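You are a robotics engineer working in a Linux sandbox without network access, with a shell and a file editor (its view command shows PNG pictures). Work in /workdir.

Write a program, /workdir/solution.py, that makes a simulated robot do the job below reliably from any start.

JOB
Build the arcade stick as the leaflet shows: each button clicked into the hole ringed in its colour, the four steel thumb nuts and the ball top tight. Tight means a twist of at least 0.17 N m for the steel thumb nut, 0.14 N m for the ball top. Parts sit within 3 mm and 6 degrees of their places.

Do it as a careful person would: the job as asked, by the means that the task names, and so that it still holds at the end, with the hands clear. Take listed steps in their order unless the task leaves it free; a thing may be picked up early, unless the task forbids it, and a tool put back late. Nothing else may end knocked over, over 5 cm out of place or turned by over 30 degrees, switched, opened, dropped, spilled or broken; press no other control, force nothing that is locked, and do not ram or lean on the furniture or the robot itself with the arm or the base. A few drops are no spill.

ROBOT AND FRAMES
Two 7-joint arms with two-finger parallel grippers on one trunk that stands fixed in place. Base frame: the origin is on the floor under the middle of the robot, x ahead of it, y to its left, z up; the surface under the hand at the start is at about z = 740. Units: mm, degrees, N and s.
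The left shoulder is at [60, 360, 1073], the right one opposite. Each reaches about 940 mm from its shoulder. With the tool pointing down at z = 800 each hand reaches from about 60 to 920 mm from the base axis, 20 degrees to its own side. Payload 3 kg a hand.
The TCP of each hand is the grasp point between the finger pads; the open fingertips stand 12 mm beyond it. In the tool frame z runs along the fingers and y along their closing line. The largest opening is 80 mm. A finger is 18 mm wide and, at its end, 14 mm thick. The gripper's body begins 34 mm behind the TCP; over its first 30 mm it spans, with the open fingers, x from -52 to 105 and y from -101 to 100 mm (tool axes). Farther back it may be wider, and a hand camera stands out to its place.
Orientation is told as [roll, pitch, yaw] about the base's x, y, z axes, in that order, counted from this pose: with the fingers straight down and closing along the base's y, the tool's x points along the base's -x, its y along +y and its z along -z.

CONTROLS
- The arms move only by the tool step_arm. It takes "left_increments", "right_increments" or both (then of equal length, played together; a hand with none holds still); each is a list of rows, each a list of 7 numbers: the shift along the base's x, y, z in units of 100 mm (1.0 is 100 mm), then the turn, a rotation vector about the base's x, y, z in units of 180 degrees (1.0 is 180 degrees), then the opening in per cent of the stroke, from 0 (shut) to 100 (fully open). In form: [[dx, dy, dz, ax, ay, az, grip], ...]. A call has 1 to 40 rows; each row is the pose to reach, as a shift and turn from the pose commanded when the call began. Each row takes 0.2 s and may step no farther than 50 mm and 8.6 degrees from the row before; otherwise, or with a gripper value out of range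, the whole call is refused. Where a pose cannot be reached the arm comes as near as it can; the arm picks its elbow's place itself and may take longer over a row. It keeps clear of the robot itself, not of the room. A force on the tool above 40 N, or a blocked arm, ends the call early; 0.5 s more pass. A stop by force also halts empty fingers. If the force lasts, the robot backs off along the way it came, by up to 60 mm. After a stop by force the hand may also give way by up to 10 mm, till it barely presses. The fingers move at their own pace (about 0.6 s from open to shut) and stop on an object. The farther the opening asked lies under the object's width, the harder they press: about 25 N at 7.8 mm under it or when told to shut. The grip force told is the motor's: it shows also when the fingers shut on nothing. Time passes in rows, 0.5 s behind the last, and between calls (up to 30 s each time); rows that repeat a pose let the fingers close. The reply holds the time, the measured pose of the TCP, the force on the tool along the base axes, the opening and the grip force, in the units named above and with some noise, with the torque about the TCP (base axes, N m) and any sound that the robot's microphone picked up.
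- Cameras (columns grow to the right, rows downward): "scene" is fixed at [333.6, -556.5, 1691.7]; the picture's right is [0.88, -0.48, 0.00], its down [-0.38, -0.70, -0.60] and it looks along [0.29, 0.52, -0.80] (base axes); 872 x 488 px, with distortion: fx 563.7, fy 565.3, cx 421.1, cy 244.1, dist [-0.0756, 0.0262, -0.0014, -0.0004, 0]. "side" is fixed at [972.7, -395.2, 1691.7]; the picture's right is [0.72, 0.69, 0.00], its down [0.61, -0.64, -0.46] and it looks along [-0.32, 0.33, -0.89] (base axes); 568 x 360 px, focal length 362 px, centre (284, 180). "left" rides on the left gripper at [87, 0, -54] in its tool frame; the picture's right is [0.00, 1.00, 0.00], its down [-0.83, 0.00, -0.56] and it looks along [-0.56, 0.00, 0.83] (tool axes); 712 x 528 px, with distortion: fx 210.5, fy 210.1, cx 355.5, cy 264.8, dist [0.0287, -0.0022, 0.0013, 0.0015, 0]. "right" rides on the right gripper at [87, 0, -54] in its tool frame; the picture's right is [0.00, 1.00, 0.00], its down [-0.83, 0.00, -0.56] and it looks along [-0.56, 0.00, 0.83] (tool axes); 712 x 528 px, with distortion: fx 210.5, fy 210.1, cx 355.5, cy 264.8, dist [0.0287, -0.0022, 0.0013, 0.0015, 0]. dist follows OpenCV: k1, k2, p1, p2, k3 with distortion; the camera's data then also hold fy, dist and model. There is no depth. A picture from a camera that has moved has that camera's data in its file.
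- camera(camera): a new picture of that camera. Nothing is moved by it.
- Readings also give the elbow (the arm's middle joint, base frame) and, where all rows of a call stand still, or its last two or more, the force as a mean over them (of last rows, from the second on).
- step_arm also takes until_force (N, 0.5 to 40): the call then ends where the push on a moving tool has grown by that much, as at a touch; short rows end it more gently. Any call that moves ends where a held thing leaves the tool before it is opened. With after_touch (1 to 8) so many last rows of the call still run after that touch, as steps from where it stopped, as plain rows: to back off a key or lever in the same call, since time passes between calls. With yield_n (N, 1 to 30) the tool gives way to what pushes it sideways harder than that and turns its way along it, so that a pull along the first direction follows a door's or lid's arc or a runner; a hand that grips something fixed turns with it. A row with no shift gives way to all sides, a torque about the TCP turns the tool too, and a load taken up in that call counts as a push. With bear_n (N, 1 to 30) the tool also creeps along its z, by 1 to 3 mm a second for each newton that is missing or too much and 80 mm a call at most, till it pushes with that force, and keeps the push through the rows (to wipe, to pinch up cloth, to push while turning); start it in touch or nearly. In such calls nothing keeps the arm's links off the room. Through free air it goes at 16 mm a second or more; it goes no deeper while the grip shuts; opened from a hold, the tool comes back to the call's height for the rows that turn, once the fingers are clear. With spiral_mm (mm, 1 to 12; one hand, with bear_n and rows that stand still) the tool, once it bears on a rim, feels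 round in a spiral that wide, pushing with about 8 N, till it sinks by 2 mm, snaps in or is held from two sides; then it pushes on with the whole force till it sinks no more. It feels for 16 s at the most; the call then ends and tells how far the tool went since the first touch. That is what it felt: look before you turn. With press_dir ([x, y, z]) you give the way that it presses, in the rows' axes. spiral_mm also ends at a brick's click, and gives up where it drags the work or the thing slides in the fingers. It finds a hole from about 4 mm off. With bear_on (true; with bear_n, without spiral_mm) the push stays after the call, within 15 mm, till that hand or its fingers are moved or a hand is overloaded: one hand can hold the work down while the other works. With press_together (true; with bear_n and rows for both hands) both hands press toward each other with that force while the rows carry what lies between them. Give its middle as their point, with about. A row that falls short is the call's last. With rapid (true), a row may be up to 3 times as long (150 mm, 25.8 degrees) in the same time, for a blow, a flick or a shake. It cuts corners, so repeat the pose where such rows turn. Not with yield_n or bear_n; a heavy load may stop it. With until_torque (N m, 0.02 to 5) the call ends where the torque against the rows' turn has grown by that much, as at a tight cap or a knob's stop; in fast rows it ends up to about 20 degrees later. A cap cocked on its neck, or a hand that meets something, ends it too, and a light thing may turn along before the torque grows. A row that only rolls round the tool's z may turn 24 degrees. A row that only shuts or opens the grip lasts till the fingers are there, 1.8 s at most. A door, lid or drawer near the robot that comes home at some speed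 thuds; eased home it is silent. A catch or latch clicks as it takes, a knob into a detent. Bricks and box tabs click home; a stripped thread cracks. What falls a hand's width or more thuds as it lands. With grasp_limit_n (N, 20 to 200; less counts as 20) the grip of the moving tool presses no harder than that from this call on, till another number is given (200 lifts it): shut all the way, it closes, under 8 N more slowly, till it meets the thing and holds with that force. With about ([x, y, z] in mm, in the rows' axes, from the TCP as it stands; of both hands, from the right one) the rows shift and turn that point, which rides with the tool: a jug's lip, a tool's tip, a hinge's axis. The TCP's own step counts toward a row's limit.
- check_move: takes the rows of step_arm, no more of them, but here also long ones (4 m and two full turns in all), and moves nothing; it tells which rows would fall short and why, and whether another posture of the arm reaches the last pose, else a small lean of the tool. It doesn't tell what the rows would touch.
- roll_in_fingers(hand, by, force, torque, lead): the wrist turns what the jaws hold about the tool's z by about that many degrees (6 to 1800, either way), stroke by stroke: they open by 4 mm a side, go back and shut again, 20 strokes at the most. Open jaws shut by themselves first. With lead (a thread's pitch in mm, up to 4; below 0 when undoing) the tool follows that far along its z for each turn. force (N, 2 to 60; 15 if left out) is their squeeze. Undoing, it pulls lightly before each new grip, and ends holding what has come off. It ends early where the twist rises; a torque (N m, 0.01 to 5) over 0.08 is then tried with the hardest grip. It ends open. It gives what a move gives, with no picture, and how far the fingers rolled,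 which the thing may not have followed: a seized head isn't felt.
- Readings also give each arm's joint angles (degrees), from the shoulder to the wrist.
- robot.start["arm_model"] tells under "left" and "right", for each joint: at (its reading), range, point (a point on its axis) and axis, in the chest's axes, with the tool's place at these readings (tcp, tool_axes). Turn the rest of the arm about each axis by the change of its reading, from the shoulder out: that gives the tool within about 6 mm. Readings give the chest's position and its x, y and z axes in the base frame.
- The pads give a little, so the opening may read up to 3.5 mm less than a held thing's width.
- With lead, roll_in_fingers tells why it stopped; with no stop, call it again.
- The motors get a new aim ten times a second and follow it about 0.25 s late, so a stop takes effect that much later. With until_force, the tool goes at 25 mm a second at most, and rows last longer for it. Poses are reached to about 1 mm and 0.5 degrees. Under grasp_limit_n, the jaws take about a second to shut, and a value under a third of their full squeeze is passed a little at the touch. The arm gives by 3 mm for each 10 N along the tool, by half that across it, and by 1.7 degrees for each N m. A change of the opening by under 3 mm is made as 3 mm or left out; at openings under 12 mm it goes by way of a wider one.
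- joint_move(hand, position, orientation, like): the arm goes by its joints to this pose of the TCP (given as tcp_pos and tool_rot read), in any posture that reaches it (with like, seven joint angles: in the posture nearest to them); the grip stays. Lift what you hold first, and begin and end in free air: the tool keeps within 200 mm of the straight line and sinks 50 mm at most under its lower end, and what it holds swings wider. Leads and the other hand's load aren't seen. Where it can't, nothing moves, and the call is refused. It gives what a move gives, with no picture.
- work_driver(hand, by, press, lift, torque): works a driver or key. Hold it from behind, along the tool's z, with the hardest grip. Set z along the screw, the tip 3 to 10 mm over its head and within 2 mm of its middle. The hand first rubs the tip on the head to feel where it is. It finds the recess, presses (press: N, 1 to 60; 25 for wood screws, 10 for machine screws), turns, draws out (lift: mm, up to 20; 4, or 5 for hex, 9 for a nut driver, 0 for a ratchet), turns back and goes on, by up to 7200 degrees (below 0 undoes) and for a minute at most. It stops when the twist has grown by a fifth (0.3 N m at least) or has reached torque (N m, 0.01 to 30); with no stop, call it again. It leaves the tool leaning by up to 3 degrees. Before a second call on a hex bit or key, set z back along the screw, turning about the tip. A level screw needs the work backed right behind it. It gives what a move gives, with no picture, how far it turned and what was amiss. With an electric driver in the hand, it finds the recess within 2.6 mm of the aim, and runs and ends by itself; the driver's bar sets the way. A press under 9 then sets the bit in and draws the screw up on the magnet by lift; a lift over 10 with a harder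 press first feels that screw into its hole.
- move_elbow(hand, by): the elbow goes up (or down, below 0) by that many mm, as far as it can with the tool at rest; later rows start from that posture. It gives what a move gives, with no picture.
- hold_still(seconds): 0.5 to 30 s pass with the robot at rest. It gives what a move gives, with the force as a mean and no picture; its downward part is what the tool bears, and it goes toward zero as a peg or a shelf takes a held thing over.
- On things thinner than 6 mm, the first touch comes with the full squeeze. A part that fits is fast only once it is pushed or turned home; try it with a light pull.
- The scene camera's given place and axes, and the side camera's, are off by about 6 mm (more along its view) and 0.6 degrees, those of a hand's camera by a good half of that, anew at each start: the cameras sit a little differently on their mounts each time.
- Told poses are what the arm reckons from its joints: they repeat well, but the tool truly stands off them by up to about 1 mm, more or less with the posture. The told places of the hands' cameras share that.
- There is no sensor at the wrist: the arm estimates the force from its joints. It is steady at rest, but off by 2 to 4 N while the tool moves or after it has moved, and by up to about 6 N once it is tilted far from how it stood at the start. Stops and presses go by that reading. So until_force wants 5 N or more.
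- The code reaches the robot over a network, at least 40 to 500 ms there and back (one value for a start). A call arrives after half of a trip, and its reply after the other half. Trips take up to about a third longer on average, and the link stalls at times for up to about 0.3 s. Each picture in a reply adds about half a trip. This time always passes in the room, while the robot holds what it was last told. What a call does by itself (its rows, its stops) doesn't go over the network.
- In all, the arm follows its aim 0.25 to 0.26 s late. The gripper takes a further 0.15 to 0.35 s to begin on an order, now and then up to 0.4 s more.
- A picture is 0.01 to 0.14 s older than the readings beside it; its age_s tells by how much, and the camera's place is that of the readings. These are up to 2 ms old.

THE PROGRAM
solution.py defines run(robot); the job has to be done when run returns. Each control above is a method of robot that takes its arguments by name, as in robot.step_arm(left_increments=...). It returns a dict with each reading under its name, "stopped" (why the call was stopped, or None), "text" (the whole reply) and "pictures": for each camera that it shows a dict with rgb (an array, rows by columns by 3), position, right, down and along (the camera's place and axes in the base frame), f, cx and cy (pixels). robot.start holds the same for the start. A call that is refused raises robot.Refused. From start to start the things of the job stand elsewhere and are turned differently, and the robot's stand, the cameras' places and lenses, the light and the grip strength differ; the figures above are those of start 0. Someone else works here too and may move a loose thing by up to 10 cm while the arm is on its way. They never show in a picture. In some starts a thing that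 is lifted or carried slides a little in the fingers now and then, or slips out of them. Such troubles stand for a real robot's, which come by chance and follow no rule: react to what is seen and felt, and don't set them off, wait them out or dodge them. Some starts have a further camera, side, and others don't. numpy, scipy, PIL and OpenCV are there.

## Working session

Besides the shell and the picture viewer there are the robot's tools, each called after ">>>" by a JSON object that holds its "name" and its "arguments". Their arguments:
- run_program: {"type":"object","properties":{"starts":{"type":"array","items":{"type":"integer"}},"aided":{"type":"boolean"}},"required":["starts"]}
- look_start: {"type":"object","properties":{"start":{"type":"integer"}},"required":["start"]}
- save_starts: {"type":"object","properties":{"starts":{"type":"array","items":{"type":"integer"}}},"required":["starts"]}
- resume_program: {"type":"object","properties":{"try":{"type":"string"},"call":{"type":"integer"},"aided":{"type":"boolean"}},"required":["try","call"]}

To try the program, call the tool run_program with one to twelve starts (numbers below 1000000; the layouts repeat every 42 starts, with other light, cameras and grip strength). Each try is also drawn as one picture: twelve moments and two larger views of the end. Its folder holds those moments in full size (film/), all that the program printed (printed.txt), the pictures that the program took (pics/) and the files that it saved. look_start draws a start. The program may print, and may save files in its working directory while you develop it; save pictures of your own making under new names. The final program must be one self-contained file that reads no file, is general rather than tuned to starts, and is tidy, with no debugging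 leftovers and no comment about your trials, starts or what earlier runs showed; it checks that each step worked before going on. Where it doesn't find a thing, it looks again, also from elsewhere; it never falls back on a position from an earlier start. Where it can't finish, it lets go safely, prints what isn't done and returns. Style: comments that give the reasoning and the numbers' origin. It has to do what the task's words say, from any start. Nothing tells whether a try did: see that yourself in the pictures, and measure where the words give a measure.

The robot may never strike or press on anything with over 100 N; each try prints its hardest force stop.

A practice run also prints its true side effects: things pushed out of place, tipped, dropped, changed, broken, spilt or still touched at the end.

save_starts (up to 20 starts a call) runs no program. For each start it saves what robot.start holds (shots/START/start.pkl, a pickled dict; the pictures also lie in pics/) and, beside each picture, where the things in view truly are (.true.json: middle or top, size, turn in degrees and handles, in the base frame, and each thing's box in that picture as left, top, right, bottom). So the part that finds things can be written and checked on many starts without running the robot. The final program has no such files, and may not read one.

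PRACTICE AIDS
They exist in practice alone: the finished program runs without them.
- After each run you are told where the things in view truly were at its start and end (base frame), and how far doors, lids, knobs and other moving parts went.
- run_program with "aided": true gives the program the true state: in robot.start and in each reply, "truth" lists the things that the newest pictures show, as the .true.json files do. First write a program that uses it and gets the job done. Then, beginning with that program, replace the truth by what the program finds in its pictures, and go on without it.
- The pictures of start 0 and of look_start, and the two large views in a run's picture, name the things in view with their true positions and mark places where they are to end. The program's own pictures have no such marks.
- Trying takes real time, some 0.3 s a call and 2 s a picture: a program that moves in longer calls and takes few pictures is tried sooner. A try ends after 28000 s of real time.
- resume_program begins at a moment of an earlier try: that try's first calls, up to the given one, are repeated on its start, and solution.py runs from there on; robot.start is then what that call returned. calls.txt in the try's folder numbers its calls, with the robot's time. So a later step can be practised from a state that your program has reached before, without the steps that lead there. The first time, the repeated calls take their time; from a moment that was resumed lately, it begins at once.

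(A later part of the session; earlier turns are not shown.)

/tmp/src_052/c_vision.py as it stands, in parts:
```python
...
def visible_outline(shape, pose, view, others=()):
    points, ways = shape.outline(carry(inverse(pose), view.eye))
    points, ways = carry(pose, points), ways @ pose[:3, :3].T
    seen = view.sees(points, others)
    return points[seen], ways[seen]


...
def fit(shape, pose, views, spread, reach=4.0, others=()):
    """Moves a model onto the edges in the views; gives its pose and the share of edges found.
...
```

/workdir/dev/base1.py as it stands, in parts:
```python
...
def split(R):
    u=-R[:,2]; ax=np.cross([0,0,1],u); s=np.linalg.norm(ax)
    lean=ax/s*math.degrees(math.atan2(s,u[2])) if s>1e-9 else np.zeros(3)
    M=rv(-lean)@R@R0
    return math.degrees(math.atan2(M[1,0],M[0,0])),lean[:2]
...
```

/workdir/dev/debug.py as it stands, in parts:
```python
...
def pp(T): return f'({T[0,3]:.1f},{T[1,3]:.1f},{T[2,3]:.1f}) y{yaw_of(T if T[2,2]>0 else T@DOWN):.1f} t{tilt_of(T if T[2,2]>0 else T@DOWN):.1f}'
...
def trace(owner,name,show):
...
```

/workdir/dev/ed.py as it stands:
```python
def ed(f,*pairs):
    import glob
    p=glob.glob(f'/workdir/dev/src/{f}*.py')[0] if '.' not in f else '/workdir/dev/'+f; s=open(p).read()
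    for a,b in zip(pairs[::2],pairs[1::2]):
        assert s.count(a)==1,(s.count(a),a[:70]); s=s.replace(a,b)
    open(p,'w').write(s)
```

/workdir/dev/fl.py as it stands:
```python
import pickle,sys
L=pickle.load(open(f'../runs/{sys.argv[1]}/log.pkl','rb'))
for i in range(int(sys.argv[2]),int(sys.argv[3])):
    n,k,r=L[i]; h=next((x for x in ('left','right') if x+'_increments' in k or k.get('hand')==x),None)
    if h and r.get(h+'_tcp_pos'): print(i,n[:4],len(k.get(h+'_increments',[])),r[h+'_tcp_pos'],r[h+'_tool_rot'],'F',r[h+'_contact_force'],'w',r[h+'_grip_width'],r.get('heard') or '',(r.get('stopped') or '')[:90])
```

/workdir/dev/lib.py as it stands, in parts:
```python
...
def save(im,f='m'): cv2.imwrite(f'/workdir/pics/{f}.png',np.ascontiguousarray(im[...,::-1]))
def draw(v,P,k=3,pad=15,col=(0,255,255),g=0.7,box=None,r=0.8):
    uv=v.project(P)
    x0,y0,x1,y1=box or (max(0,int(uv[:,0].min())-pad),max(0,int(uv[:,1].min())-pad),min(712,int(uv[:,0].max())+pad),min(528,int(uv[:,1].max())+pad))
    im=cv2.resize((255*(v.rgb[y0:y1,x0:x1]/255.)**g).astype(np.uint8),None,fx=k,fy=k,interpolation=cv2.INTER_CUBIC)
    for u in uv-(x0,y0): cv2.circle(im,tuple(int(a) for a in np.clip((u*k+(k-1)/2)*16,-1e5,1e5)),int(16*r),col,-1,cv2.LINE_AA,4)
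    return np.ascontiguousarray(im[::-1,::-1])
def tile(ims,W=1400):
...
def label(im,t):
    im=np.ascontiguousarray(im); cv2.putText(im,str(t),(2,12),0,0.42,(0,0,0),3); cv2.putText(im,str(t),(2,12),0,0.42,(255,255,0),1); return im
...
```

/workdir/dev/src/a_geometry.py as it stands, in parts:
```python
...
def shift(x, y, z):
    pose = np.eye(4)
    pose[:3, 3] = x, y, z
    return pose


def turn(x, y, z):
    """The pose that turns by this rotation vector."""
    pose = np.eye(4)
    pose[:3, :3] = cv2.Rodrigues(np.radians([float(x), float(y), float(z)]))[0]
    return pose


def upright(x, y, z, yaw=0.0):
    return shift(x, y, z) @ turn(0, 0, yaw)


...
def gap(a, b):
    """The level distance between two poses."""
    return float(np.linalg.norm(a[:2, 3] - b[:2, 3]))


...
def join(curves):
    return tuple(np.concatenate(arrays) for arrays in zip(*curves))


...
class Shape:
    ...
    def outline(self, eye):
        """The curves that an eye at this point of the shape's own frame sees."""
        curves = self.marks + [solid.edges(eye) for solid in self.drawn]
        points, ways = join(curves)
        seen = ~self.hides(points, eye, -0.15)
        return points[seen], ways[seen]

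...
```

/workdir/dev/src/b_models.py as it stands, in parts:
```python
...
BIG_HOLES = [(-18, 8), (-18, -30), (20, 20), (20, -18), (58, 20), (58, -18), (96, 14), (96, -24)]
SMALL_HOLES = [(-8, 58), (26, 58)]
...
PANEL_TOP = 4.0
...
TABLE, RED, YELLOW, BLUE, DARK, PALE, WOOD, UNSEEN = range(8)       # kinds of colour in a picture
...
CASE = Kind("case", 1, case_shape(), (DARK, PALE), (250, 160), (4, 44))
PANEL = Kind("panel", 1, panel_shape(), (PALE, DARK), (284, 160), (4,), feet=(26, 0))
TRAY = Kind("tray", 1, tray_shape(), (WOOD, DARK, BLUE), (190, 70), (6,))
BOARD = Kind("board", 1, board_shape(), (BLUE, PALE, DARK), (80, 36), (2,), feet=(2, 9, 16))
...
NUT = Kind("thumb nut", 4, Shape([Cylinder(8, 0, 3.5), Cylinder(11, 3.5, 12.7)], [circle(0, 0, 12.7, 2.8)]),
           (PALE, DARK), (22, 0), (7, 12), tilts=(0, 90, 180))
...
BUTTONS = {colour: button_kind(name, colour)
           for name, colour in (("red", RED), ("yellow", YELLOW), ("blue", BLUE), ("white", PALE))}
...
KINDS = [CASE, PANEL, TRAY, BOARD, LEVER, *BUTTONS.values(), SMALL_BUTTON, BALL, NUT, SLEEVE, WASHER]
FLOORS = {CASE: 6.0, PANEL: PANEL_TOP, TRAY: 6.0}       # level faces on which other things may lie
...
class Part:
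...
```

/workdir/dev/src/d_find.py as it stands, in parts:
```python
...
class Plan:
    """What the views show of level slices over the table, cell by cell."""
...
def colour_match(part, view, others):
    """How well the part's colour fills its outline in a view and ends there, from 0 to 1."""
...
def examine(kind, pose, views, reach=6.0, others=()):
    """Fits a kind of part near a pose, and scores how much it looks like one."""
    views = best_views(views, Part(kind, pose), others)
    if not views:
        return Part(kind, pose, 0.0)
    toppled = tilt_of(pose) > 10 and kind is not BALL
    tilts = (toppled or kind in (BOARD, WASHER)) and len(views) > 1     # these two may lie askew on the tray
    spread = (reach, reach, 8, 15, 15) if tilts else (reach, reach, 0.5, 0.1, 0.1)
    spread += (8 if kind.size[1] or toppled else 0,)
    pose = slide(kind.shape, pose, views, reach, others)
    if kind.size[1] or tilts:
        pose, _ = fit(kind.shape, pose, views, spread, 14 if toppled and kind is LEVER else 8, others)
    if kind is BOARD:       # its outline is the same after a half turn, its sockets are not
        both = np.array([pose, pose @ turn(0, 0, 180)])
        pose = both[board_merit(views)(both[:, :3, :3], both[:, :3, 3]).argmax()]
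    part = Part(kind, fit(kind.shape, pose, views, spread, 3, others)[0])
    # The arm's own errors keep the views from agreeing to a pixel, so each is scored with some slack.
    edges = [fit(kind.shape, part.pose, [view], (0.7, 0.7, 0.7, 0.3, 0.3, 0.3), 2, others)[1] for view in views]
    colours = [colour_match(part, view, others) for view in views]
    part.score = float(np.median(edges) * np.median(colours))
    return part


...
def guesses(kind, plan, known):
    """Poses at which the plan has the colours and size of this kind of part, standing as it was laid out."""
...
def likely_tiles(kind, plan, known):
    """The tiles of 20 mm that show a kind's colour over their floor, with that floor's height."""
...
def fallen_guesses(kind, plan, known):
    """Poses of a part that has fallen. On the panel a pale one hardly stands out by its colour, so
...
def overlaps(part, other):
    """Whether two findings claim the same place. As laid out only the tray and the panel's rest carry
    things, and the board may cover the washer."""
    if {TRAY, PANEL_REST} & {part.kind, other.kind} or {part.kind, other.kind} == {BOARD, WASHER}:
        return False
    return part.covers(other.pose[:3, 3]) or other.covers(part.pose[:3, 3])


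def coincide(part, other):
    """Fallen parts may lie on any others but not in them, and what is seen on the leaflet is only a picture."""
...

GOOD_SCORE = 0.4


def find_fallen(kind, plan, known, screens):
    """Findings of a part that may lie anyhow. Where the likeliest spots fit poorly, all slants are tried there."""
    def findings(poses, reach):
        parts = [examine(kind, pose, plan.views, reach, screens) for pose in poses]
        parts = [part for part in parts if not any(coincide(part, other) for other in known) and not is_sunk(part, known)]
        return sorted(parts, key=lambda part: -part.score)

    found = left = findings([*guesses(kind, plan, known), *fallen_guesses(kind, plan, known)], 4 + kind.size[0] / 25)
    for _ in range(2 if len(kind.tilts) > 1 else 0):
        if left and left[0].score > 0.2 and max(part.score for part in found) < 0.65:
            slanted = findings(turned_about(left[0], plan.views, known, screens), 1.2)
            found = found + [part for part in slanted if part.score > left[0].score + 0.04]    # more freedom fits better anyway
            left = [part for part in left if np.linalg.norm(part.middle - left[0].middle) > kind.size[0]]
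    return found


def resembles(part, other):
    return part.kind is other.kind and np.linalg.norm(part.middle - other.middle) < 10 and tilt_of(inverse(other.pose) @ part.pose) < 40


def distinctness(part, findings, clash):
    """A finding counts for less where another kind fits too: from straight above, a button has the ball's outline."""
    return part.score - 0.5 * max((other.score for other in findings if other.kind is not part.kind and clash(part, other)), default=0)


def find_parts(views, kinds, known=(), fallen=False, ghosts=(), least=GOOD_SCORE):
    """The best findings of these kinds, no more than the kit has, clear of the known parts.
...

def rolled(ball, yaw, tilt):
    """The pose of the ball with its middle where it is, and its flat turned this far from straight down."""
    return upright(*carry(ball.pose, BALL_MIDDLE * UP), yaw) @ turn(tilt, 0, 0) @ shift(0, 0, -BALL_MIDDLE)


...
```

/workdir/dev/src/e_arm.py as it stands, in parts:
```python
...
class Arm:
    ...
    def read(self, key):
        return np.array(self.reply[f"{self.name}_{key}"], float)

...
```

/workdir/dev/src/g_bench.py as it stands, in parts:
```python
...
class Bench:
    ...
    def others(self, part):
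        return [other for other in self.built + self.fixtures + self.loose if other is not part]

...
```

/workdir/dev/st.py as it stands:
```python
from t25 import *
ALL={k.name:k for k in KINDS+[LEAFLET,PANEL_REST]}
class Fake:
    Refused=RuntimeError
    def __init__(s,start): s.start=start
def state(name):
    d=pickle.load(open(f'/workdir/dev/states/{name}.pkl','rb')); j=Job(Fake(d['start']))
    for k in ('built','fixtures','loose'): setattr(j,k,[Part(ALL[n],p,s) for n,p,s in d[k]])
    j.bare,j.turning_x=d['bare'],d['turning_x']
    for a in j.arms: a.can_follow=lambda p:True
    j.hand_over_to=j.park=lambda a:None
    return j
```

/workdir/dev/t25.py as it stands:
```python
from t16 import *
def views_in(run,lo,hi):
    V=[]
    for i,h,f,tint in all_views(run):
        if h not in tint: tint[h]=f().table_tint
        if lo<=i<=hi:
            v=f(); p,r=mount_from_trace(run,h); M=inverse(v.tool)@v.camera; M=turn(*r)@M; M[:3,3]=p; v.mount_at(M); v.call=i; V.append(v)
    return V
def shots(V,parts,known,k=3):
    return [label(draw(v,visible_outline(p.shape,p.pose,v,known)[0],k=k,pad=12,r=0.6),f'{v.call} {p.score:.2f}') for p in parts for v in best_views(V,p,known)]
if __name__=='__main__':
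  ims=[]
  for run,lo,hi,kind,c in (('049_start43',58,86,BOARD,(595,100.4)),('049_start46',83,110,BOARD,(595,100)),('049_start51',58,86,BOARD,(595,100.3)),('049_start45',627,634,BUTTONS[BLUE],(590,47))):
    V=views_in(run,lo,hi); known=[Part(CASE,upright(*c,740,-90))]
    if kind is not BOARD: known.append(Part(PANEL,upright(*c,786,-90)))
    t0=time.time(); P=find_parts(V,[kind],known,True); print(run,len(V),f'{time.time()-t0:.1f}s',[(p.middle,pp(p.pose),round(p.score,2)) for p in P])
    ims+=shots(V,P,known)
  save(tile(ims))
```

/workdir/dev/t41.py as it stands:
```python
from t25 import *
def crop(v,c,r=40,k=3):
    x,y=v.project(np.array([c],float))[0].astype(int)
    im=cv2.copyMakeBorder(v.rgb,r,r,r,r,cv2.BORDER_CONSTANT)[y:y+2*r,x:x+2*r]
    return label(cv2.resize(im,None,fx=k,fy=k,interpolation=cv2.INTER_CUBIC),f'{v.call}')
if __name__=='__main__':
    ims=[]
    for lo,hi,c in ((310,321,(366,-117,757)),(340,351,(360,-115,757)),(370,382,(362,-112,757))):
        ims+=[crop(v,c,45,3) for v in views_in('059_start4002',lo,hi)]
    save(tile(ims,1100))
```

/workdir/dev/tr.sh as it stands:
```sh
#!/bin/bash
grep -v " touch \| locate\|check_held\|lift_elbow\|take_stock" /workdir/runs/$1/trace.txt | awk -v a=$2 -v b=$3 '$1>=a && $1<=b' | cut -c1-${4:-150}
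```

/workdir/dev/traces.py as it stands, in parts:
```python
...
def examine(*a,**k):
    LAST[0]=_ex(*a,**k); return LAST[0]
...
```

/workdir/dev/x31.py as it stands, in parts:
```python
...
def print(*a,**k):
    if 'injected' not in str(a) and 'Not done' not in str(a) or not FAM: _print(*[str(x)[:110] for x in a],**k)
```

```bash
cd /workdir/dev; grep "take_stock" ../runs/081_start115/trace.txt | tail -8 | cut -c1-330; python3 fl.py 081_start115 527 533; python3 - <<'E'
from t41 import *
V=views_in('081_start115',528,542)+views_in('081_start115',578,582)+views_in('081_start115',634,639)
save((255*(tile([label(cv2.resize(v.rgb[60:528,130:582][::-1,::-1],None,fx=0.82,fy=0.82),v.call) for v in V],1500)/255.)**0.8).astype(np.uint8))
E
```

```text
541 1326s take_stock ball t 517,-251 1.00; yellow 438,-322 0.72; red bu 653,-173 0.71; washer 749,-158 0.70; blue b 614,-300 0.68; white  466,-396 0.67; black  762,-233 0.66; black  812,-285 0.64; sleeve 622,-387 0.64 MISSING ['white button']
565 1384s take_stock ball t 517,-251 1.00; yellow 438,-322 0.72; red bu 653,-173 0.71; washer 749,-158 0.70; blue b 614,-300 0.68; white  466,-396 0.67; black  762,-233 0.66; black  812,-285 0.64; sleeve 622,-387 0.64 MISSING ['white button']
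597 1479s take_stock ball t 517,-251 1.00; yellow 438,-322 0.72; red bu 653,-173 0.71; washer 749,-158 0.70; blue b 614,-300 0.68; black  762,-233 0.66; black  812,-285 0.64; sleeve 622,-387 0.64; white  364,99 1.00 MISSING ['white button']
622 1540s take_stock ball t 517,-251 1.00; yellow 438,-322 0.72; red bu 653,-173 0.71; washer 749,-158 0.70; blue b 614,-300 0.68; black  762,-233 0.66; black  812,-285 0.64; sleeve 622,-387 0.64; white  364,99 1.00 MISSING ['white button']
737 1737s take_stock ball t 517,-251 1.00; yellow 438,-322 0.72; red bu 653,-173 0.71; washer 749,-158 0.70; blue b 614,-300 0.68; black  762,-233 0.66; black  812,-285 0.64; sleeve 622,-387 0.64; white  365,120 1.00 MISSING ['white button']
764 1805s take_stock ball t 517,-251 1.00; yellow 438,-322 0.72; red bu 653,-173 0.71; washer 749,-158 0.70; blue b 614,-300 0.68; black  762,-233 0.66; black  812,-285 0.64; sleeve 622,-387 0.64; white  365,120 1.00; white  577,-21 0.50 MISSING []
882 2012s take_stock ball t 517,-251 1.00; yellow 438,-322 0.72; red bu 653,-173 0.71; washer 749,-158 0.70; blue b 614,-300 0.68; black  762,-233 0.66; black  812,-285 0.64; sleeve 622,-387 0.64; white  366,120 1.00 MISSING ['white button']
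907 2080s take_stock ball t 517,-251 1.00; yellow 438,-322 0.72; red bu 653,-173 0.71; washer 749,-158 0.70; blue b 614,-300 0.68; black  762,-233 0.66; black  812,-285 0.64; sleeve 622,-387 0.64; white  366,120 1.00 MISSING ['white button']
528 step 4 [363.5, 99.3, 801.9] [0.2, 0.1, 105.8] F [1.4, 0.4, -1.0] w 23.0  
529 step 11 [500.3, 23.5, 836.9] [0.3, 0.1, 149.8] F [0.1, 0.3, 1.6] w 23.0  
531 step 7 [564.9, -15.0, 843.4] [0.3, 0.0, 149.9] F [-0.4, 0.0, 0.7] w 0.0  stopped in row 5 (right hand): the held thing left the tool; the commanded pose is now the
532 step 4 [565.0, -15.1, 843.4] [0.3, 0.1, 149.9] F [0.0, -0.5, 0.5] w 7.9  
```

View /workdir/pics/m.png

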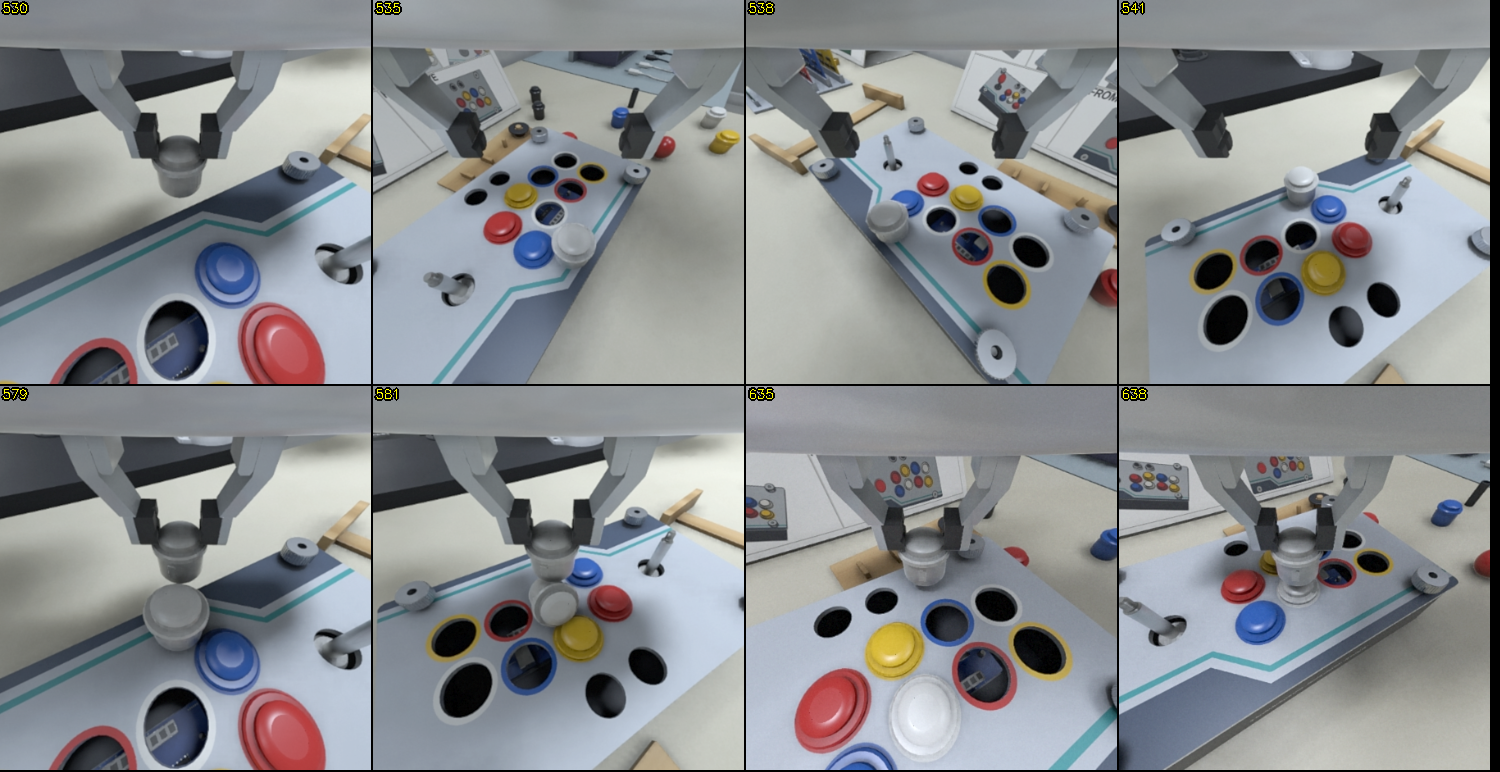

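```bash
cd /workdir/dev; ./tr.sh 081_start115 730 790 190 | head -20; cat src/b_models.py | sed -n 60,159p; time python3 rp.py 081_start115 533 plain
```

```text
764 1805s search done
764 1805s recover done
764 1805s best_grasp white button mounting=True none
765 1805s best_grasp white button mounting=False left cost 37.0 w25.7 at (577.7,-18.8,810.7) y-126.1 t32.5 to (345.0,-52.2,758.5) y-152.8 t45.2
767 1840s follow (576.7,-20.7,804.2) y-179.5 t16.1 0.00 False
767 1840s pick ok
768 1840s best_grasp white button mounting=True left cost 2.7 w23.2 at (364.8,119.9,777.0) y-89.9 t0.0 to (576.9,-22.0,805.2) y-30.4 t0.0
771 1846s follow (364.8,119.8,739.9) y60.1 t0.0 0.75 True
773 1849s follow (364.9,119.8,739.8) y60.1 t0.0 0.43 True
778 1857s fit_held [ 1.39  0.19 37.46] [  -0.03    0.18 -150.06] 0.49 w22.7 f42.5
778 1857s pick ok

def lever_shape():
    """A box of switches between two plates, the collar, the shaft and its thread."""
    solids = [Box(-28, 28, -28, 28, 0, 25.5), Cylinder(10.5, 25.5, 33), Cylinder(4.5, 33, 73), Cylinder(3, 73, SHAFT_TOP)]
    return Shape(solids, [rectangle(-28, 28, -28, 28, z) for z in (0, 3, 25.5)], drawn=solids[2:])


TABLE, RED, YELLOW, BLUE, DARK, PALE, WOOD, UNSEEN = range(8)       # kinds of colour in a picture


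@dataclasses.dataclass(eq=False)
class Kind:
    name: str
    count: int
    shape: Shape
    colours: tuple      # what its pixels look like; the first is the commonest
    size: tuple         # length and width seen from above; no width for a round thing
    levels: tuple       # heights over its foot that its body fills
    feet: tuple = (0,)  # heights over the table at which it may be found
    tilts: tuple = (0,)     # in which it may come to rest after a fall


def button_kind(name, colour):
    levels = (25,) if colour == PALE else (10, 23)      # a white one's sides take on the table's tint
    return Kind(name + " button", 2, button_shape(14.6, 16.5, 12.2), (colour,), (31, 0), levels, tilts=(0, 81, 180))


CASE = Kind("case", 1, case_shape(), (DARK, PALE), (250, 160), (4, 44))
PANEL = Kind("panel", 1, panel_shape(), (PALE, DARK), (284, 160), (4,), feet=(26, 0))
TRAY = Kind("tray", 1, tray_shape(), (WOOD, DARK, BLUE), (190, 70), (6,))
BOARD = Kind("board", 1, board_shape(), (BLUE, PALE, DARK), (80, 36), (2,), feet=(2, 9, 16))
LEVER = Kind("lever", 1, lever_shape(), (PALE, DARK), (56, 56), (10, 25), tilts=(0, 90, 115, 130))
NUT = Kind("thumb nut", 4, Shape([Cylinder(8, 0, 3.5), Cylinder(11, 3.5, 12.7)], [circle(0, 0, 12.7, 2.8)]),
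           (PALE, DARK), (22, 0), (7, 12), tilts=(0, 90, 180))
SLEEVE = Kind("sleeve", 1, Shape([Cylinder(6.6, 0, 34.8)], [circle(0, 0, 34.8, 4.7)]), (DARK,), (13.5, 0), (10, 30),
              feet=(0, 6), tilts=(0, 90))
WASHER = Kind("washer", 1, Shape([Cylinder(19, 0, 2)], [circle(0, 0, 2, 7.3)]), (DARK,), (38, 0), (2,), feet=(16, 6, 0))
BALL = Kind("ball top", 1, Shape([Sphere(16.85, BALL_MIDDLE)]), (RED,), (34, 0), (16,))
SMALL_BUTTON = Kind("black button", 2, button_shape(11.6, 13.5, 9.4), (DARK,), (25, 0), (10, 23), tilts=(0, 81, 180))
BUTTONS = {colour: button_kind(name, colour)
           for name, colour in (("red", RED), ("yellow", YELLOW), ("blue", BLUE), ("white", PALE))}
LEAFLET = Kind("leaflet", 1, Shape([Box(-150, 150, -210, 210, -2, 0)], [rectangle(-150, 150, -210, 210, 0)], drawn=[]),
               (PALE,), (310, 420), (0,))
PANEL_REST = Kind("panel's rest", 1, rest_shape(), (DARK,), (0, 0), (0,))
KINDS = [CASE, PANEL, TRAY, BOARD, LEVER, *BUTTONS.values(), SMALL_BUTTON, BALL, NUT, SLEEVE, WASHER]
FLOORS = {CASE: 6.0, PANEL: PANEL_TOP, TRAY: 6.0}       # level faces on which other things may lie


@dataclasses.dataclass(eq=False)
class Part:
    kind: Kind
    pose: np.ndarray
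    score: float = 1.0

    @property
    def shape(self):
        return self.kind.shape

    @property
    def middle(self):
        return carry(self.pose, self.shape.cloud.mean(0))

    def covers(self, point):
        """Whether a point lies over or under it."""
        (x, y, _), (length, width) = np.abs(carry(inverse(self.pose), point)), self.kind.size
        return (x < length / 2 and y < width / 2) if width else math.hypot(x, y) < length / 2 + 3


def floor_under(parts, x, y):
    return max((part.pose[2, 3] + FLOORS[part.kind] for part in parts
                if part.kind in FLOORS and part.covers((x, y, TABLE_Z))), default=TABLE_Z)


# ---------------------------------------------------------------- the gripper, in the tool's frame

TIP = 12.0      # the fingertips stand this far beyond the TCP


@functools.lru_cache(maxsize=64)
def finger_boxes(opening):
    """Each finger is 14 thick at its pad and flares to 26 on its way up to the body."""
    half = opening / 2
    return [Box(-9, 9, side * (half + inner), side * (half + outer), z0, z1) for side in (-1, 1)
            for inner, outer, z0, z1 in ((0, 14.3, -5.2, TIP), (6, 19, -11, -5.2), (10, 23, -17, -11), (12, 26.3, -36, -17))]


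def finger_shape(opening):
    """What hides things from the hand's camera, which sees a pad end 9.6 beyond the TCP."""
    boxes = copy.deepcopy(finger_boxes(opening))
    for box in boxes:
        box.high[2] = min(box.high[2], 9.6)
    return Shape(boxes + [Box(-60, 33, -102, 102, -120, -37)])


def pad_shape(opening):
    """The dark pads' clearest edges: toward the finger, at the tip and at the far upper corner."""
    edges = [((8.4, 1.5, 9.6), (8.4, 8, 9.6)), ((8.4, 9.4, -4), (8.4, 9.4, 8.5)),
             ((-7.5, 8, -5.8), (7.5, 8, -5.8)), ((-8.4, 1.5, -5.8), (-8.4, 7.5, -5.8))]
    ends = np.array(edges) + [0, opening / 2, 0]
    return Shape([], [line(*pair * [1, side, 1]) for pair in ends for side in (-1, 1)])
thumb nut: the thumb nut has slipped out of the fingers
white button: the white button has slipped out of the fingers
white button: the white button has slipped out of the fingers
533 1308s DONE end
real	2m18.820s
user	2m43.577s
sys	0m0.324s
```

```bash
cd /workdir/dev; cat > t63.py <<'E'
from st import *
import sys
j=state('081_start115_533'); V=views_in('081_start115',533,541); K=BUTTONS[PALE]
known=j.others(None); screens=[p for p in known if p.kind in (CASE,PANEL,BOARD)]
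plan=Plan(V)
tiles=list(likely_tiles(K,plan,known)); print(len(tiles),[tuple(map(int,t)) for t in tiles if t[2]>750 and t[0]<570 and abs(t[1])<40])
best=None
for x in range(525,560,5):
  for y in range(-15,20,5):
    p=examine(K,upright(x,y,790),V,4,screens)
    if best is None or p.score>best.score: best=p
print(pp(best.pose),best.score,[round(colour_match(best,v,screens),2) for v in V],[round(fit(K.shape,best.pose,[v],(0.7,0.7,0.7,.3,.3,.3),2,screens)[1],2) for v in V],[o.kind.name for o in known if coincide(best,o)])
t0=time.time(); G=fallen_guesses(K,plan,known); print(len(G),time.time()-t0,sorted(round(gap(g,best.pose)) for g in G)[:5])
F=find_fallen(K,plan,known,screens); print([(pp(p.pose),round(p.score,2)) for p in F[:5]])
PAL=np.array([[200,200,170],[255,0,0],[255,255,0],[0,0,255],[0,0,0],[200,220,255],[180,120,40],[255,0,255]],np.uint8)
ims=shots(V,[best],screens)
for v in V:
    w=copy.copy(v); w.rgb=PAL[v.colours]; ims.append(draw(w,visible_outline(best.shape,best.pose,v,screens)[0],k=3,pad=12,r=0.6))
save(tile(ims))
E
python3 t63.py
```

```text
111 [(520, 0, 790), (520, 20, 790), (540, -20, 790), (540, 0, 790), (540, 20, 790), (560, -20, 790), (560, 0, 790), (560, 20, 790)]
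(535.4,2.5,790.2) yaw 0.0 tilt 0.0 0.40097731000546744 [0.75, 0.51, 0.61] [np.float64(0.66), np.float64(0.65), np.float64(0.66)] []
68 9.71552562713623 [1, 10, 11, 12, 13]
[('(535.4,2.5,790.2) yaw 0.0 tilt 0.0', 0.4), ('(532.6,-10.9,806.9) yaw 163.9 tilt 96.7', 0.22), ('(532.7,-11.0,807.1) yaw 165.1 tilt 96.8', 0.21), ('(523.2,3.6,805.6) yaw 101.3 tilt 85.1', 0.2), ('(547.5,-4.7,806.2) yaw -124.5 tilt 96.0', 0.19)]
```

View /workdir/pics/m.png

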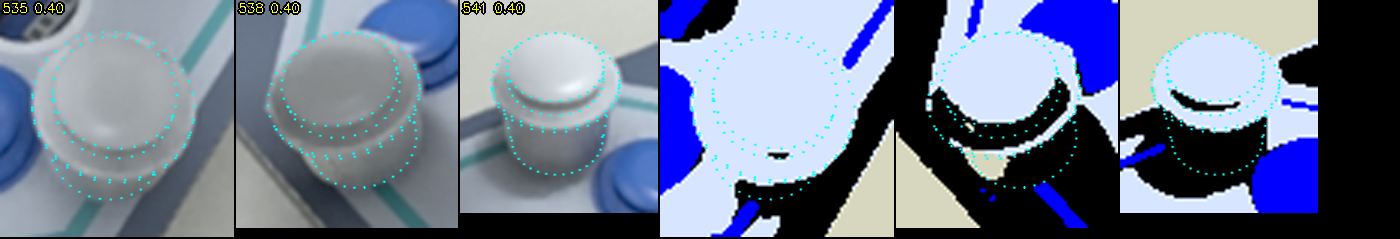

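```bash
cd /workdir/dev; ./tr.sh 081_start114 225 300 170; grep "take_stock" ../runs/081_start114/trace.txt | sed 's/take_stock.*; \(thumb [^;]*\) MISSING/ \1/; s/take_stock.*MISSING/ MISSING/' | cut -c1-70 | tr '\n' '|' | cut -c1-3500
```

```text
231 445s STOP roll_in_fingers the twist at the wrist rose to the torque asked for
231 445s feels_twist True ['fingers rolled: 2.0', 'strokes: 2']
231 445s screw ok
234 449s mount ok
235 449s best_grasp thumb nut mounting=True right cost 2.1 w21.3 at (739.6,-355.5,753.3) y60.0 t0.0 to (664.1,112.0,803.7) y74.8 t0.0
238 456s follow (739.2,-354.9,740.0) y-0.0 t0.0 0.97 True
240 459s follow (739.2,-354.9,740.3) y-0.0 t0.0 0.68 True
244 464s fit_held [-0.31 -0.   13.63] [-0.01  0.05 59.93] 0.79 w21.4 f28.7
244 464s pick ok
246 470s STOP step_arm stopped in row 18 (right hand): the held thing left the tool; the commanded pose is now the measured one
246 470s mount TROUBLE the thumb nut has slipped out of the fingers
256 493s recover done
256 493s best_grasp thumb nut mounting=True none
257 493s best_grasp thumb nut mounting=False right cost 38.1 w21.5 at (469.4,-182.6,756.7) y104.3 t29.7 to (359.0,63.8,757.1) y149.0 t45.2
260 526s follow (467.3,-179.6,753.6) y178.6 t8.7 0.71 True
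262 529s follow (467.9,-179.4,752.2) y178.7 t2.4 0.54 True
266 535s pick ok
281 568s put_down ok
281 568s best_grasp thumb nut mounting=True none
282 568s best_grasp thumb nut mounting=False right cost 8.1 w21.2 at (369.1,59.5,756.7) y154.2 t24.1 to (364.0,61.6,755.5) y149.5 t45.0
285 601s follow (358.9,65.0,751.2) y63.1 t87.7 0.29 True
287 604s follow (358.9,65.0,751.2) y63.1 t87.7 0.10 False
287 604s pick ok
288 604s best_grasp thumb nut mounting=True right cost 2.1 w21.3 at (688.7,-287.4,753.4) y-15.0 t0.0 to (664.1,112.0,803.7) y74.8 t0.0
291 612s follow (688.8,-287.2,740.0) y-0.0 t0.0 1.00 True
293 615s follow (688.9,-287.3,740.2) y0.0 t0.0 0.49 True
298 622s fit_held [-0.9   0.05 13.16] [ -0.14  -0.11 -15.01] 0.80 w21.4 f28.6
298 622s pick ok
49 69s  MISSING []|256 493s  thumb  468,-180 0.73 []|281 568s  thumb  359,65 0.51 []|436 971s  thumb  524,3 0.43 []|464 1043s  MISSING ['thumb nut']|490 1108s  thumb  574,-475 0.39 []|519 1178s  MISSING ['thumb nut']|544 1246s  thumb  594,-10 0.34 []|577 1321s  thumb  569,-471 0.45 []|604 1389s  MISSING ['thumb nut']|629 1457s  thumb  479,-472 0.34 []|659 1528s  thumb  554,113 0.41 []|678 1604s  thumb  550,120 0.41 []|705 1668s  MISSING ['thumb nut']|730 1735s  thumb  584,-3 0.39 []|760 1805s  thumb  554,113 0.46 []|789 1874s  MISSING ['thumb nut']|813 1940s  thumb  594,-9 0.34 []|844 2011s  thumb  554,110 0.45 []|873 2115s  thumb  690,121 0.60 []|883 2162s  thumb  691,133 0.68 []|912 2236s  thumb  524,4 0.41 []|941 2310s  MISSING ['thumb nut']|966 2374s  thumb  547,-472 0.42 []|993 2443s  MISSING ['thumb nut']|1018 2510s  thumb  487,-486 0.37 []|1047 2581s  thumb  585,7 0.41 []|1076 2648s  MISSING ['thumb nut']|1101 2716s  thumb  594,-10 0.33 []|1132 2787s  MISSING ['thumb nut']|1155 2848s  thumb  796,-497 0.33 []|1185 2927s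  MISSING ['thumb nut']|1211 2993s  thumb  608,-476 0.42 []|1225 3049s  MISSING ['thumb nut']|1247 3086s  thumb  526,-1 0.41 []|1275 3159s  MISSING ['thumb nut']|1301 3224s  thumb  597,-1 0.33 []|1330 3291s  MISSING ['thumb nut']|1355 3358s  thumb  592,-30 0.37 []|1385 3431s  thumb  554,105 0.42 []|1417 3519s  MISSING ['thumb nut']|1442 3586s  thumb  594,-10 0.32 []|1472 3656s  thumb  549,109 0.40 []|1503 3730s  MISSING ['thumb nut']|1527 3796s  MISSING ['thumb nut']|1554 3862s  thumb  555,110 0.36 []|1563 3905s  thumb  561,83 0.46 []|1592 3975s  thumb  525,3 0.42 []|1620 4048s  MISSING ['thumb nut']|1646 4113s  thumb  555,107 0.38 []|1675 4179s  MISSING ['thumb nut']|1699 4246s  thumb  594,-9 0.36 []|1730 4316s  MISSING ['thumb nut']|1754 4378s  thumb  791,-497 0.34 []|1788 4469s  MISSING ['thumb nut']|1813 4534s  thumb  592,4 0.32 []|1841 4600s  MISSING ['thumb nut']|1866 4667s  thumb  594,-10 0.34 []|
```

```bash
cd /workdir/dev; cat > t64.py <<'E'
from st import *
V=views_in('081_start114',272,287); K=NUT
pose=upright(358.9,65,751.2,63.1)
best=None
for yaw in range(0,360,20):
    p=examine(K,upright(364,62,751,yaw)@turn(90,0,0)@shift(0,0,-7),V[:-2],4)
    if best is None or p.score>best.score: best=p
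print(pp(best.pose),best.score)
PAL=np.array([[200,200,170],[255,0,0],[255,255,0],[0,0,255],[0,0,0],[200,220,255],[180,120,40],[255,0,255]],np.uint8)
ims=[];im2=[]
for v in V:
    c=colour_match(best,v,[]); e=fit(K.shape,best.pose,[v],(0.7,0.7,0.7,.3,.3,.3),2)[1]
    pts=visible_outline(best.shape,best.pose,v)[0]
    if len(pts)==0: continue
    ims.append(label(draw(v,pts,k=4,pad=10,r=0.6),f'{v.call} c{c:.2f} e{e:.2f}'))
    w=copy.copy(v); w.rgb=PAL[v.colours]; im2.append(draw(w,pts,k=4,pad=10,r=0.6))
save(tile(ims+im2))
E
python3 t64.py
```

```text
(358.5,64.7,751.2) yaw 65.7 tilt 87.7 0.5062695924764891
```

View /workdir/pics/m.png

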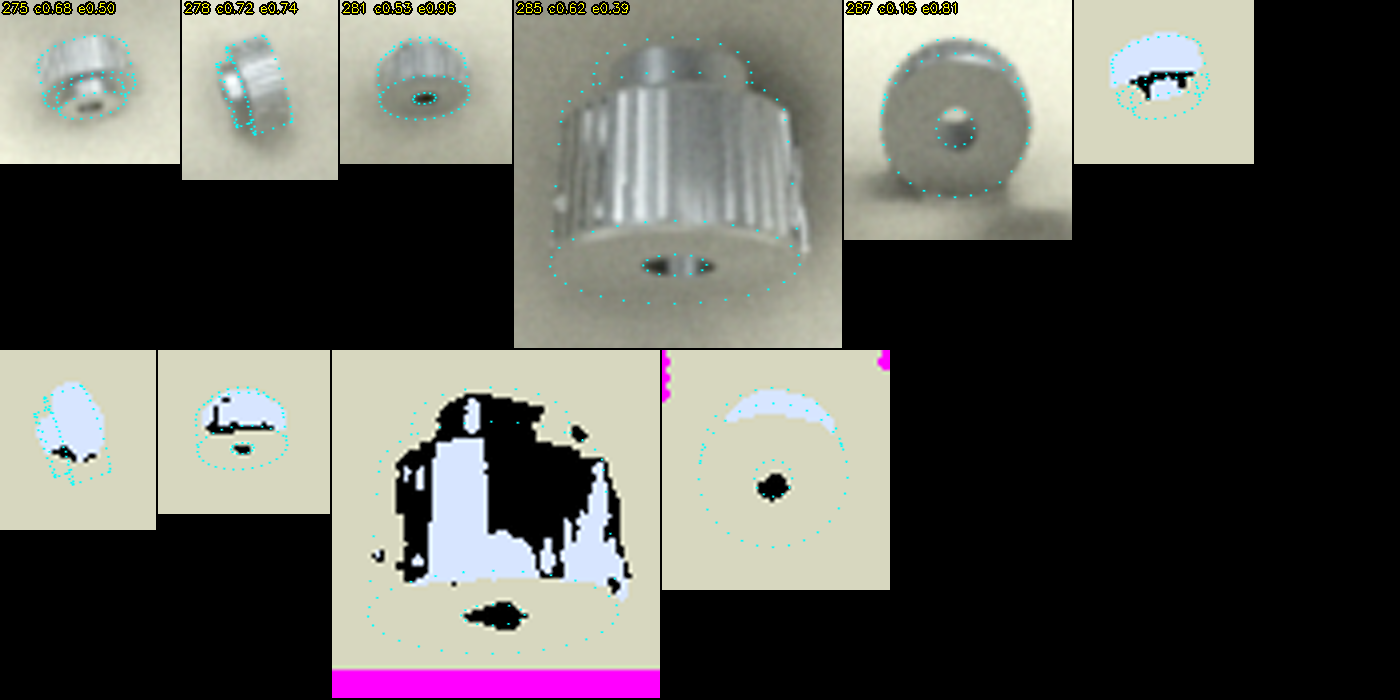

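```bash
cd /workdir/dev; cat > t65.py <<'E'
import glob,re,pickle
seen=set()
for d in sorted(glob.glob('../runs/0[4-9]*')):
    try: T=open(d+'/trace.txt').read().split('\n')
    except Exception: continue
    pk=None; phase=[]
    for l in T:
        w=l.split()
        if len(w)<3: continue
        if w[2]=='fit_held' or (w[2]=='pick' and 'ok' in l): pk=(int(w[0]),int(w[1][:-1])); phase=[]
        if w[2] in('check_held','touch','start_thread'): phase.append(w[2][:2])
        if 'has slipped' in l and w[2]=='mount' and pk:
            key=(d.split('start')[1],w[0])
            if key in seen: continue
            seen.add(key)
            print(d[8:],w[0],' '.join(w[5:7]),f'{int(w[1][:-1])-pk[1]}s',int(w[0])-pk[0],'calls',''.join(phase))
E
python3 t65.py; cat mkset.py ev.py | cut -c1-220
```

```text
043_start5 157 thumb nut 2s 1 calls 
049_start43 57 board has 5s 2 calls 
049_start45 374 thumb nut 3s 1 calls 
049_start45 626 blue button 3s 1 calls 
049_start46 82 board has 5s 2 calls 
049_start47 365 board has 4s 2 calls 
049_start47 423 board has 1s 1 calls 
049_start47 638 thumb nut 5s 2 calls 
049_start50 356 thumb nut 3s 2 calls 
049_start51 57 board has 4s 2 calls 
053_start58 134 thumb nut 4s 2 calls 
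053_start58 375 thumb nut 6s 2 calls 
056_start57 101 lever has 5s 2 calls 
057_start2004 131 lever has 4s 2 calls 
057_start2013 247 lever has 2s 1 calls 
058_start1003 56 board has 2s 1 calls 
058_start1003 1534 ball top 3s 2 calls 
058_start1010 1114 black button 3s 2 calls 
058_start1010 1170 black button 8s 4 calls ch
059_start5005 112 board has 4s 2 calls 
059_start5005 156 board has 4s 2 calls 
059_start5005 202 board has 3s 2 calls 
059_start5011 58 board has 5s 2 calls 
074_start3002 60 board has 7s 2 calls 
074_start4002 104 lever has 4s 2 calls 
075_start105 182 thumb nut 4s 2 calls 
081_start113 186 thumb nut 7s 2 calls 
081_start114 246 thumb nut 6s 2 calls 
081_start115 313 thumb nut 5s 2 calls 
081_start115 463 white button 6s 2 calls 
081_start115 531 white button 7s 4 calls ch
081_start119 204 thumb nut 5s 2 calls 
081_start119 718 sleeve has 5s 2 calls 
from t31 import *
import re,os
ALL={k.name:k for k in KINDS}
def kind6(n): return next(k for k in KINDS if k.name[:6].strip()==n.strip())
def events(run):
    L=open(f'/workdir/runs/{run}/trace.txt').read().strip().split('\n'); log=pickle.load(open(f'/workdir/runs/{run}/log.pkl','rb'))
    cams=[i for i,(n,k,r) in enumerate(log) if n=='camera']
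    V=sv(run); S=find_parts(V,[CASE,PANEL,TRAY,BOARD,LEVER]); get=lambda K:next((p for p in S if p.kind is K),None)
    case=get(CASE).pose; fix=[p for p in (get(TRAY),find_leaflet(Plan(V),get(CASE))) if p]
    seats=[(BOARD,(45,-5,14)),(LEVER,(*LEVER_HOLE,6)),(PANEL,(0,0,46))]+[(NUT,(*s,50)) for s in STUDS]; done=[]; n=0; out=[]
    for j,l in enumerate(L):
        w=l.split()
        if len(w)<3 or not w[0].isdigit(): continue
        c=int(w[0])
        if w[2]=='locate' and w[3][0]=='(':
            x=re.findall(r'-?[\d.]+',l.split('locate')[1]); case=upright(*map(float,x[:4]))
        if w[2]=='read_rings':
            seats+=[(next(k for k in BUTTONS.values() if k.name[:3]==r),(*h,27.4)) for r,h in zip(eval(l.split('read_rings')[1]),BIG_HOLES)]+[(SMALL_BUTTON,(*h,27.4)) for h in SMALL_HOLES]+[(SLEEVE,(*LEVER_HOLE,43.6)),(W
        if w[2:4]==['mount','ok']: done.append(seats[n]); n+=1
        if w[2]=='FAILED': n+=1
        if w[2]=='INJECT' or (w[2]=='mount' and 'slipped' in l):
            K=next(k for k in KINDS if k.name in l.split(w[2])[1])
            ts=next((m for m in L[j:] if 'take_stock' in m),None)
            if not ts: continue
            loose=[]
            for nm,x,y in re.findall(r'([a-z][a-z ]+) (\d+),(-?\d+) [\d.]+',ts.split('take_stock')[1]):
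                k=kind6(nm); p=Part(k,upright(float(x),float(y),740+(16 if k is WASHER else 0)))
                loose.append(get(k) if k in (PANEL,BOARD,LEVER) and get(k) and gap(get(k).pose,p.pose)<5 else p)
            if K.name not in ts.split('MISSING')[1]: loose.remove([p for p in loose if p.kind is K][-1])
            known=[Part(CASE,case)]+[Part(k,case@upright(*p)) for k,p in done]+fix+loose
            mine=[i for i in cams if i>c]; e=int(ts.split()[0]); seek=[i for i in mine if i<=e][-3:]
            nx=next((m for m in L[j:] if 'search done' in m or 'recover done' in m),''); sweep=[i for i in mine if i>e][:10] if 'search done' in nx else []
            T={}
            for _,_,r in log[seek[0]:(sweep or seek)[-1]+1]:
                t=r.get('truth') or []; t=t['things'] if isinstance(t,dict) else t
                for x in t:
                    if 'centre' in x and all(v in x['name'] for v in K.name.split()) and not any(p.kind is K and np.linalg.norm(p.middle[:2]-x['centre'][:2])<6 and abs(p.middle[2]-x['centre'][2])<12 for p in known): T=di
            out.append(dict(run=run,call=c,kind=K.name,seek=seek,sweep=sweep,known=[(p.kind.name,p.pose) for p in known],truth=T))
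            print(run,c,K.name,seek,len(sweep),T,flush=True)
    return out
if __name__=='__main__':
    os.makedirs('sets',exist_ok=True)
    for run in sys.argv[1:]: pickle.dump(events(run),open(f'sets/{run}.pkl','wb'))
from t25 import *
import multiprocessing as mp
ALL={k.name:k for k in KINDS+[LEAFLET,PANEL_REST]}
def load(pat='*'): return [e for f in sorted(glob.glob(f'sets/*.pkl')) for e in pickle.load(open(f,'rb')) if re.search(pat,f"{e['run']}:{e['call']}:{e['kind']}:t{e['truth'].get('tilt','?')}")]
def setup(e,which='seek'):
    c=e[which]; return ALL[e['kind']],views_in(e['run'],c[0],c[-1]),[Part(ALL[n],p) for n,p in e['known']]
def one(e):
    t0=time.time(); T=e['truth']; out=f"{e['run'][-4:]}:{e['call']} {e['kind'][:6]} true {T.get('c',np.zeros(0)).astype(int)} t{T.get('tilt')}"
    for which in ('seek','sweep'):
        if not e[which]: break
        K,V,known=setup(e,which); F=[]; ex=globals()['examine']
        import lib
        G=find_parts.__globals__; old=G['examine']; G['examine']=lambda *a,**k:(F.append(old(*a,**k)),F[-1])[1]
        P=find_parts(V,[K],known,True); G['examine']=old
        F=[p for p in sorted(F,key=lambda p:-p.score) if not any(coincide(p,o) for o in known) and not is_sunk(p,known)]
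        d=lambda p:f'{p.middle.round().astype(int)} t{tilt_of(p.pose):.0f} {p.score:.2f}'
        out+=f' | {which} '+('OK ' if P else '-- ')+(d(F[0]) if F else '')
        if F:
            rival=next((p for p in F if np.linalg.norm(p.middle-F[0].middle)>15 or p.pose[:3,2]@F[0].pose[:3,2]<0.7),None)
            if rival and rival.score>0.6*F[0].score: out+=' rival '+d(rival)
        if P and (not T or np.linalg.norm(P[0].middle[:2]-T['c'][:2])<25): break
    return out+f' {time.time()-t0:.0f}s'
if __name__=='__main__':
    with mp.Pool(2) as p:
        for r in p.imap(one,load(sys.argv[1])): print(r,flush=True)
```

```bash
cd /workdir/dev; cp -r src src_081; cat > e2.py <<'E'
from ed import ed
ed('b_models','''    score: float = 1.0

''','''    score: float = 1.0      # how well its edges and its colour were seen
    edges: float = 1.0      # the edges alone

    @property
    def is_plain(self):
        """Whether it was seen well enough where it was expected. Colour counts for less then: shiny faces mirror the table."""
        return 0.7 * self.score + 0.3 * self.edges > 0.25

''')
ed('d_find','''        return Part(kind, pose, 0.0)
''','''        return Part(kind, pose, 0.0, 0.0)
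''','''    edges = [fit(kind.shape, part.pose, [view], (0.7, 0.7, 0.7, 0.3, 0.3, 0.3), 2, others)[1] for view in views]
    colours = [colour_match(part, view, others) for view in views]
    part.score = float(np.median(edges) * np.median(colours))
''','''    part.edges = np.median([fit(kind.shape, part.pose, [view], (0.7, 0.7, 0.7, 0.3, 0.3, 0.3), 2, others)[1] for view in views])
    part.score = part.edges * np.median([colour_match(part, view, others) for view in views])
''','''GOOD_SCORE = 0.4

''','''GOOD_SCORE, POOR_SCORE = 0.4, 0.2

''','''    found = left = findings([*guesses(kind, plan, known), *fallen_guesses(kind, plan, known)], 4 + kind.size[0] / 25)
''','''    poses = [*guesses(kind, plan, known), *fallen_guesses(kind, plan, known)]
    if kind.name.endswith("button"):    # it may have dropped into a hole, down to its catches
        poses += [part.pose @ shift(*hole, PANEL_TOP - 21) for part in known if part.kind is PANEL for hole in BIG_HOLES + SMALL_HOLES]
    found = left = findings(poses, 4 + kind.size[0] / 25)
''','''left[0].score > 0.2 and''','''left[0].score > POOR_SCORE and''')
s=open('src/d_find.py').read()
a=s.index('def distinctness('); b=s.index('def rolled(')
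s=s[:a]+'''def find_parts(views, kinds, known=(), fallen=False, ghosts=(), spare=0):
    """The good findings of these kinds, clear of the known parts and the best first: as many as the kit has.
    With spare, up to so many more of each, and poor ones too. ghosts: earlier findings that have proved false."""
    plan, parts, clash = Plan(views), list(known), coincide if fallen else overlaps

    def merit(part):
        """A finding counts for less where another kind fits too: from straight above, a button has the ball's outline."""
        rival = max((other.score for other in findings if other.kind is not part.kind and clash(part, other)), default=0)
        return part.score * 0.5 ** sum(resembles(part, ghost) for ghost in ghosts) - 0.5 * rival

    for group in ([CASE], [PANEL], [TRAY, BOARD], KINDS[4:]):       # first those that hide others
        screens, findings = [part for part in parts if part.kind in (CASE, PANEL, BOARD)], []
        for kind in [kind for kind in group if kind in kinds]:
            if fallen and kind not in FLOORS:
                findings += find_fallen(kind, plan, parts, screens)
            else:
                poses = [pose for pose in guesses(kind, plan, parts) if not any(overlaps(Part(kind, pose), other) for other in parts)]
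                findings += [examine(kind, pose, views, 4 + kind.size[0] / 25, screens) for pose in poses]
        findings = [part for part in findings if part.score > (POOR_SCORE if spare else GOOD_SCORE)]
        for part in sorted(findings, key=merit, reverse=True):
            wanted = sum(other.kind is part.kind for other in parts) < part.kind.count + spare
            if wanted and not any(clash(part, other) for other in parts):
                parts.append(part)
    return parts[len(known):]


'''+s[b:]
open('src/d_find.py','w').write(s)
E
PYTHONPATH=. python3 e2.py; head -12 t16.py; cat lib.py | head -20; (timeout 550 python3 rp.py 081_start114 413 plain) 2>&1 | tail -3
```

```text
from t4 import *
import re
def mount_from_trace(run,h):
    t=[l for l in open(glob.glob('/workdir/runs/'+run)[0]+'/trace.txt') if ' survey case' in l][0]
    v=[np.array(x.split(),float) for x in re.findall(r'\[([^\]]*)\]',t)]
    return v[0:2] if h=='right' else v[2:4]
def view_at(run,call):
    for i,h,f,tint in all_views(run):
        if i==call:
            tint[h]=np.zeros(2); v=f(); p,r=mount_from_trace(run,h); M=inverse(v.tool)@v.camera; M=turn(*r)@M; M[:3,3]=p; v.mount_at(M); return v
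if __name__=='__main__':
  for run,c in (('039_start6',123),('039_start6',126),('039_start5',117),('039_start5',120),('039_start8',101),('039_start8',104),('039_start2',148)):
"""dev helper: executes the source modules in one namespace"""
import glob,pickle,sys,time,json
for _f in sorted(glob.glob('/workdir/dev/src/*.py')): exec(compile(open(_f).read(),_f,'exec'))
if 'finger_shape' not in globals(): exec(open('/tmp/fs.py').read())
np.set_printoptions(precision=2,suppress=True,linewidth=200)
def told_tool(r,h):
    T=shift(*r[h+'_tcp_pos']); T[:3,:3]=Rotation.from_euler('xyz',r[h+'_tool_rot'],degrees=True).as_matrix()@np.diag([-1.,1,-1]); return T
def loadviews(d,by='tool'):
    log=pickle.load(open(d+'/log.pkl','rb')); V=[]; st=log[0][2]; tint={}
    M={h:inverse(told_tool(st,h))@camera_pose(st['pictures'][h]) for h in ('left','right')}
    for i,(n,k,r) in enumerate(log):
        if 'left_tcp_pos' in r: last=r
        if n=='camera':
            h=k['camera']; pic=r['pictures'][h]
            v=View(pic,told_tool(last,h) if by=='tool' else camera_pose(pic)@inverse(M[h]),M[h],last[h+'_grip_width'],tint.get(h)); tint[h]=v.table_tint; v.hand=h; v.pic=pic; v.call=i; V.append(v)
    return V,M
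def save(im,f='m'): cv2.imwrite(f'/workdir/pics/{f}.png',np.ascontiguousarray(im[...,::-1]))
def draw(v,P,k=3,pad=15,col=(0,255,255),g=0.7,box=None,r=0.8):
    uv=v.project(P)
    x0,y0,x1,y1=box or (max(0,int(uv[:,0].min())-pad),max(0,int(uv[:,1].min())-pad),min(712,int(uv[:,0].max())+pad),min(528,int(uv[:,1].max())+pad))
52 107s DONE tape differs at 53: check_move vs move_elbow
```

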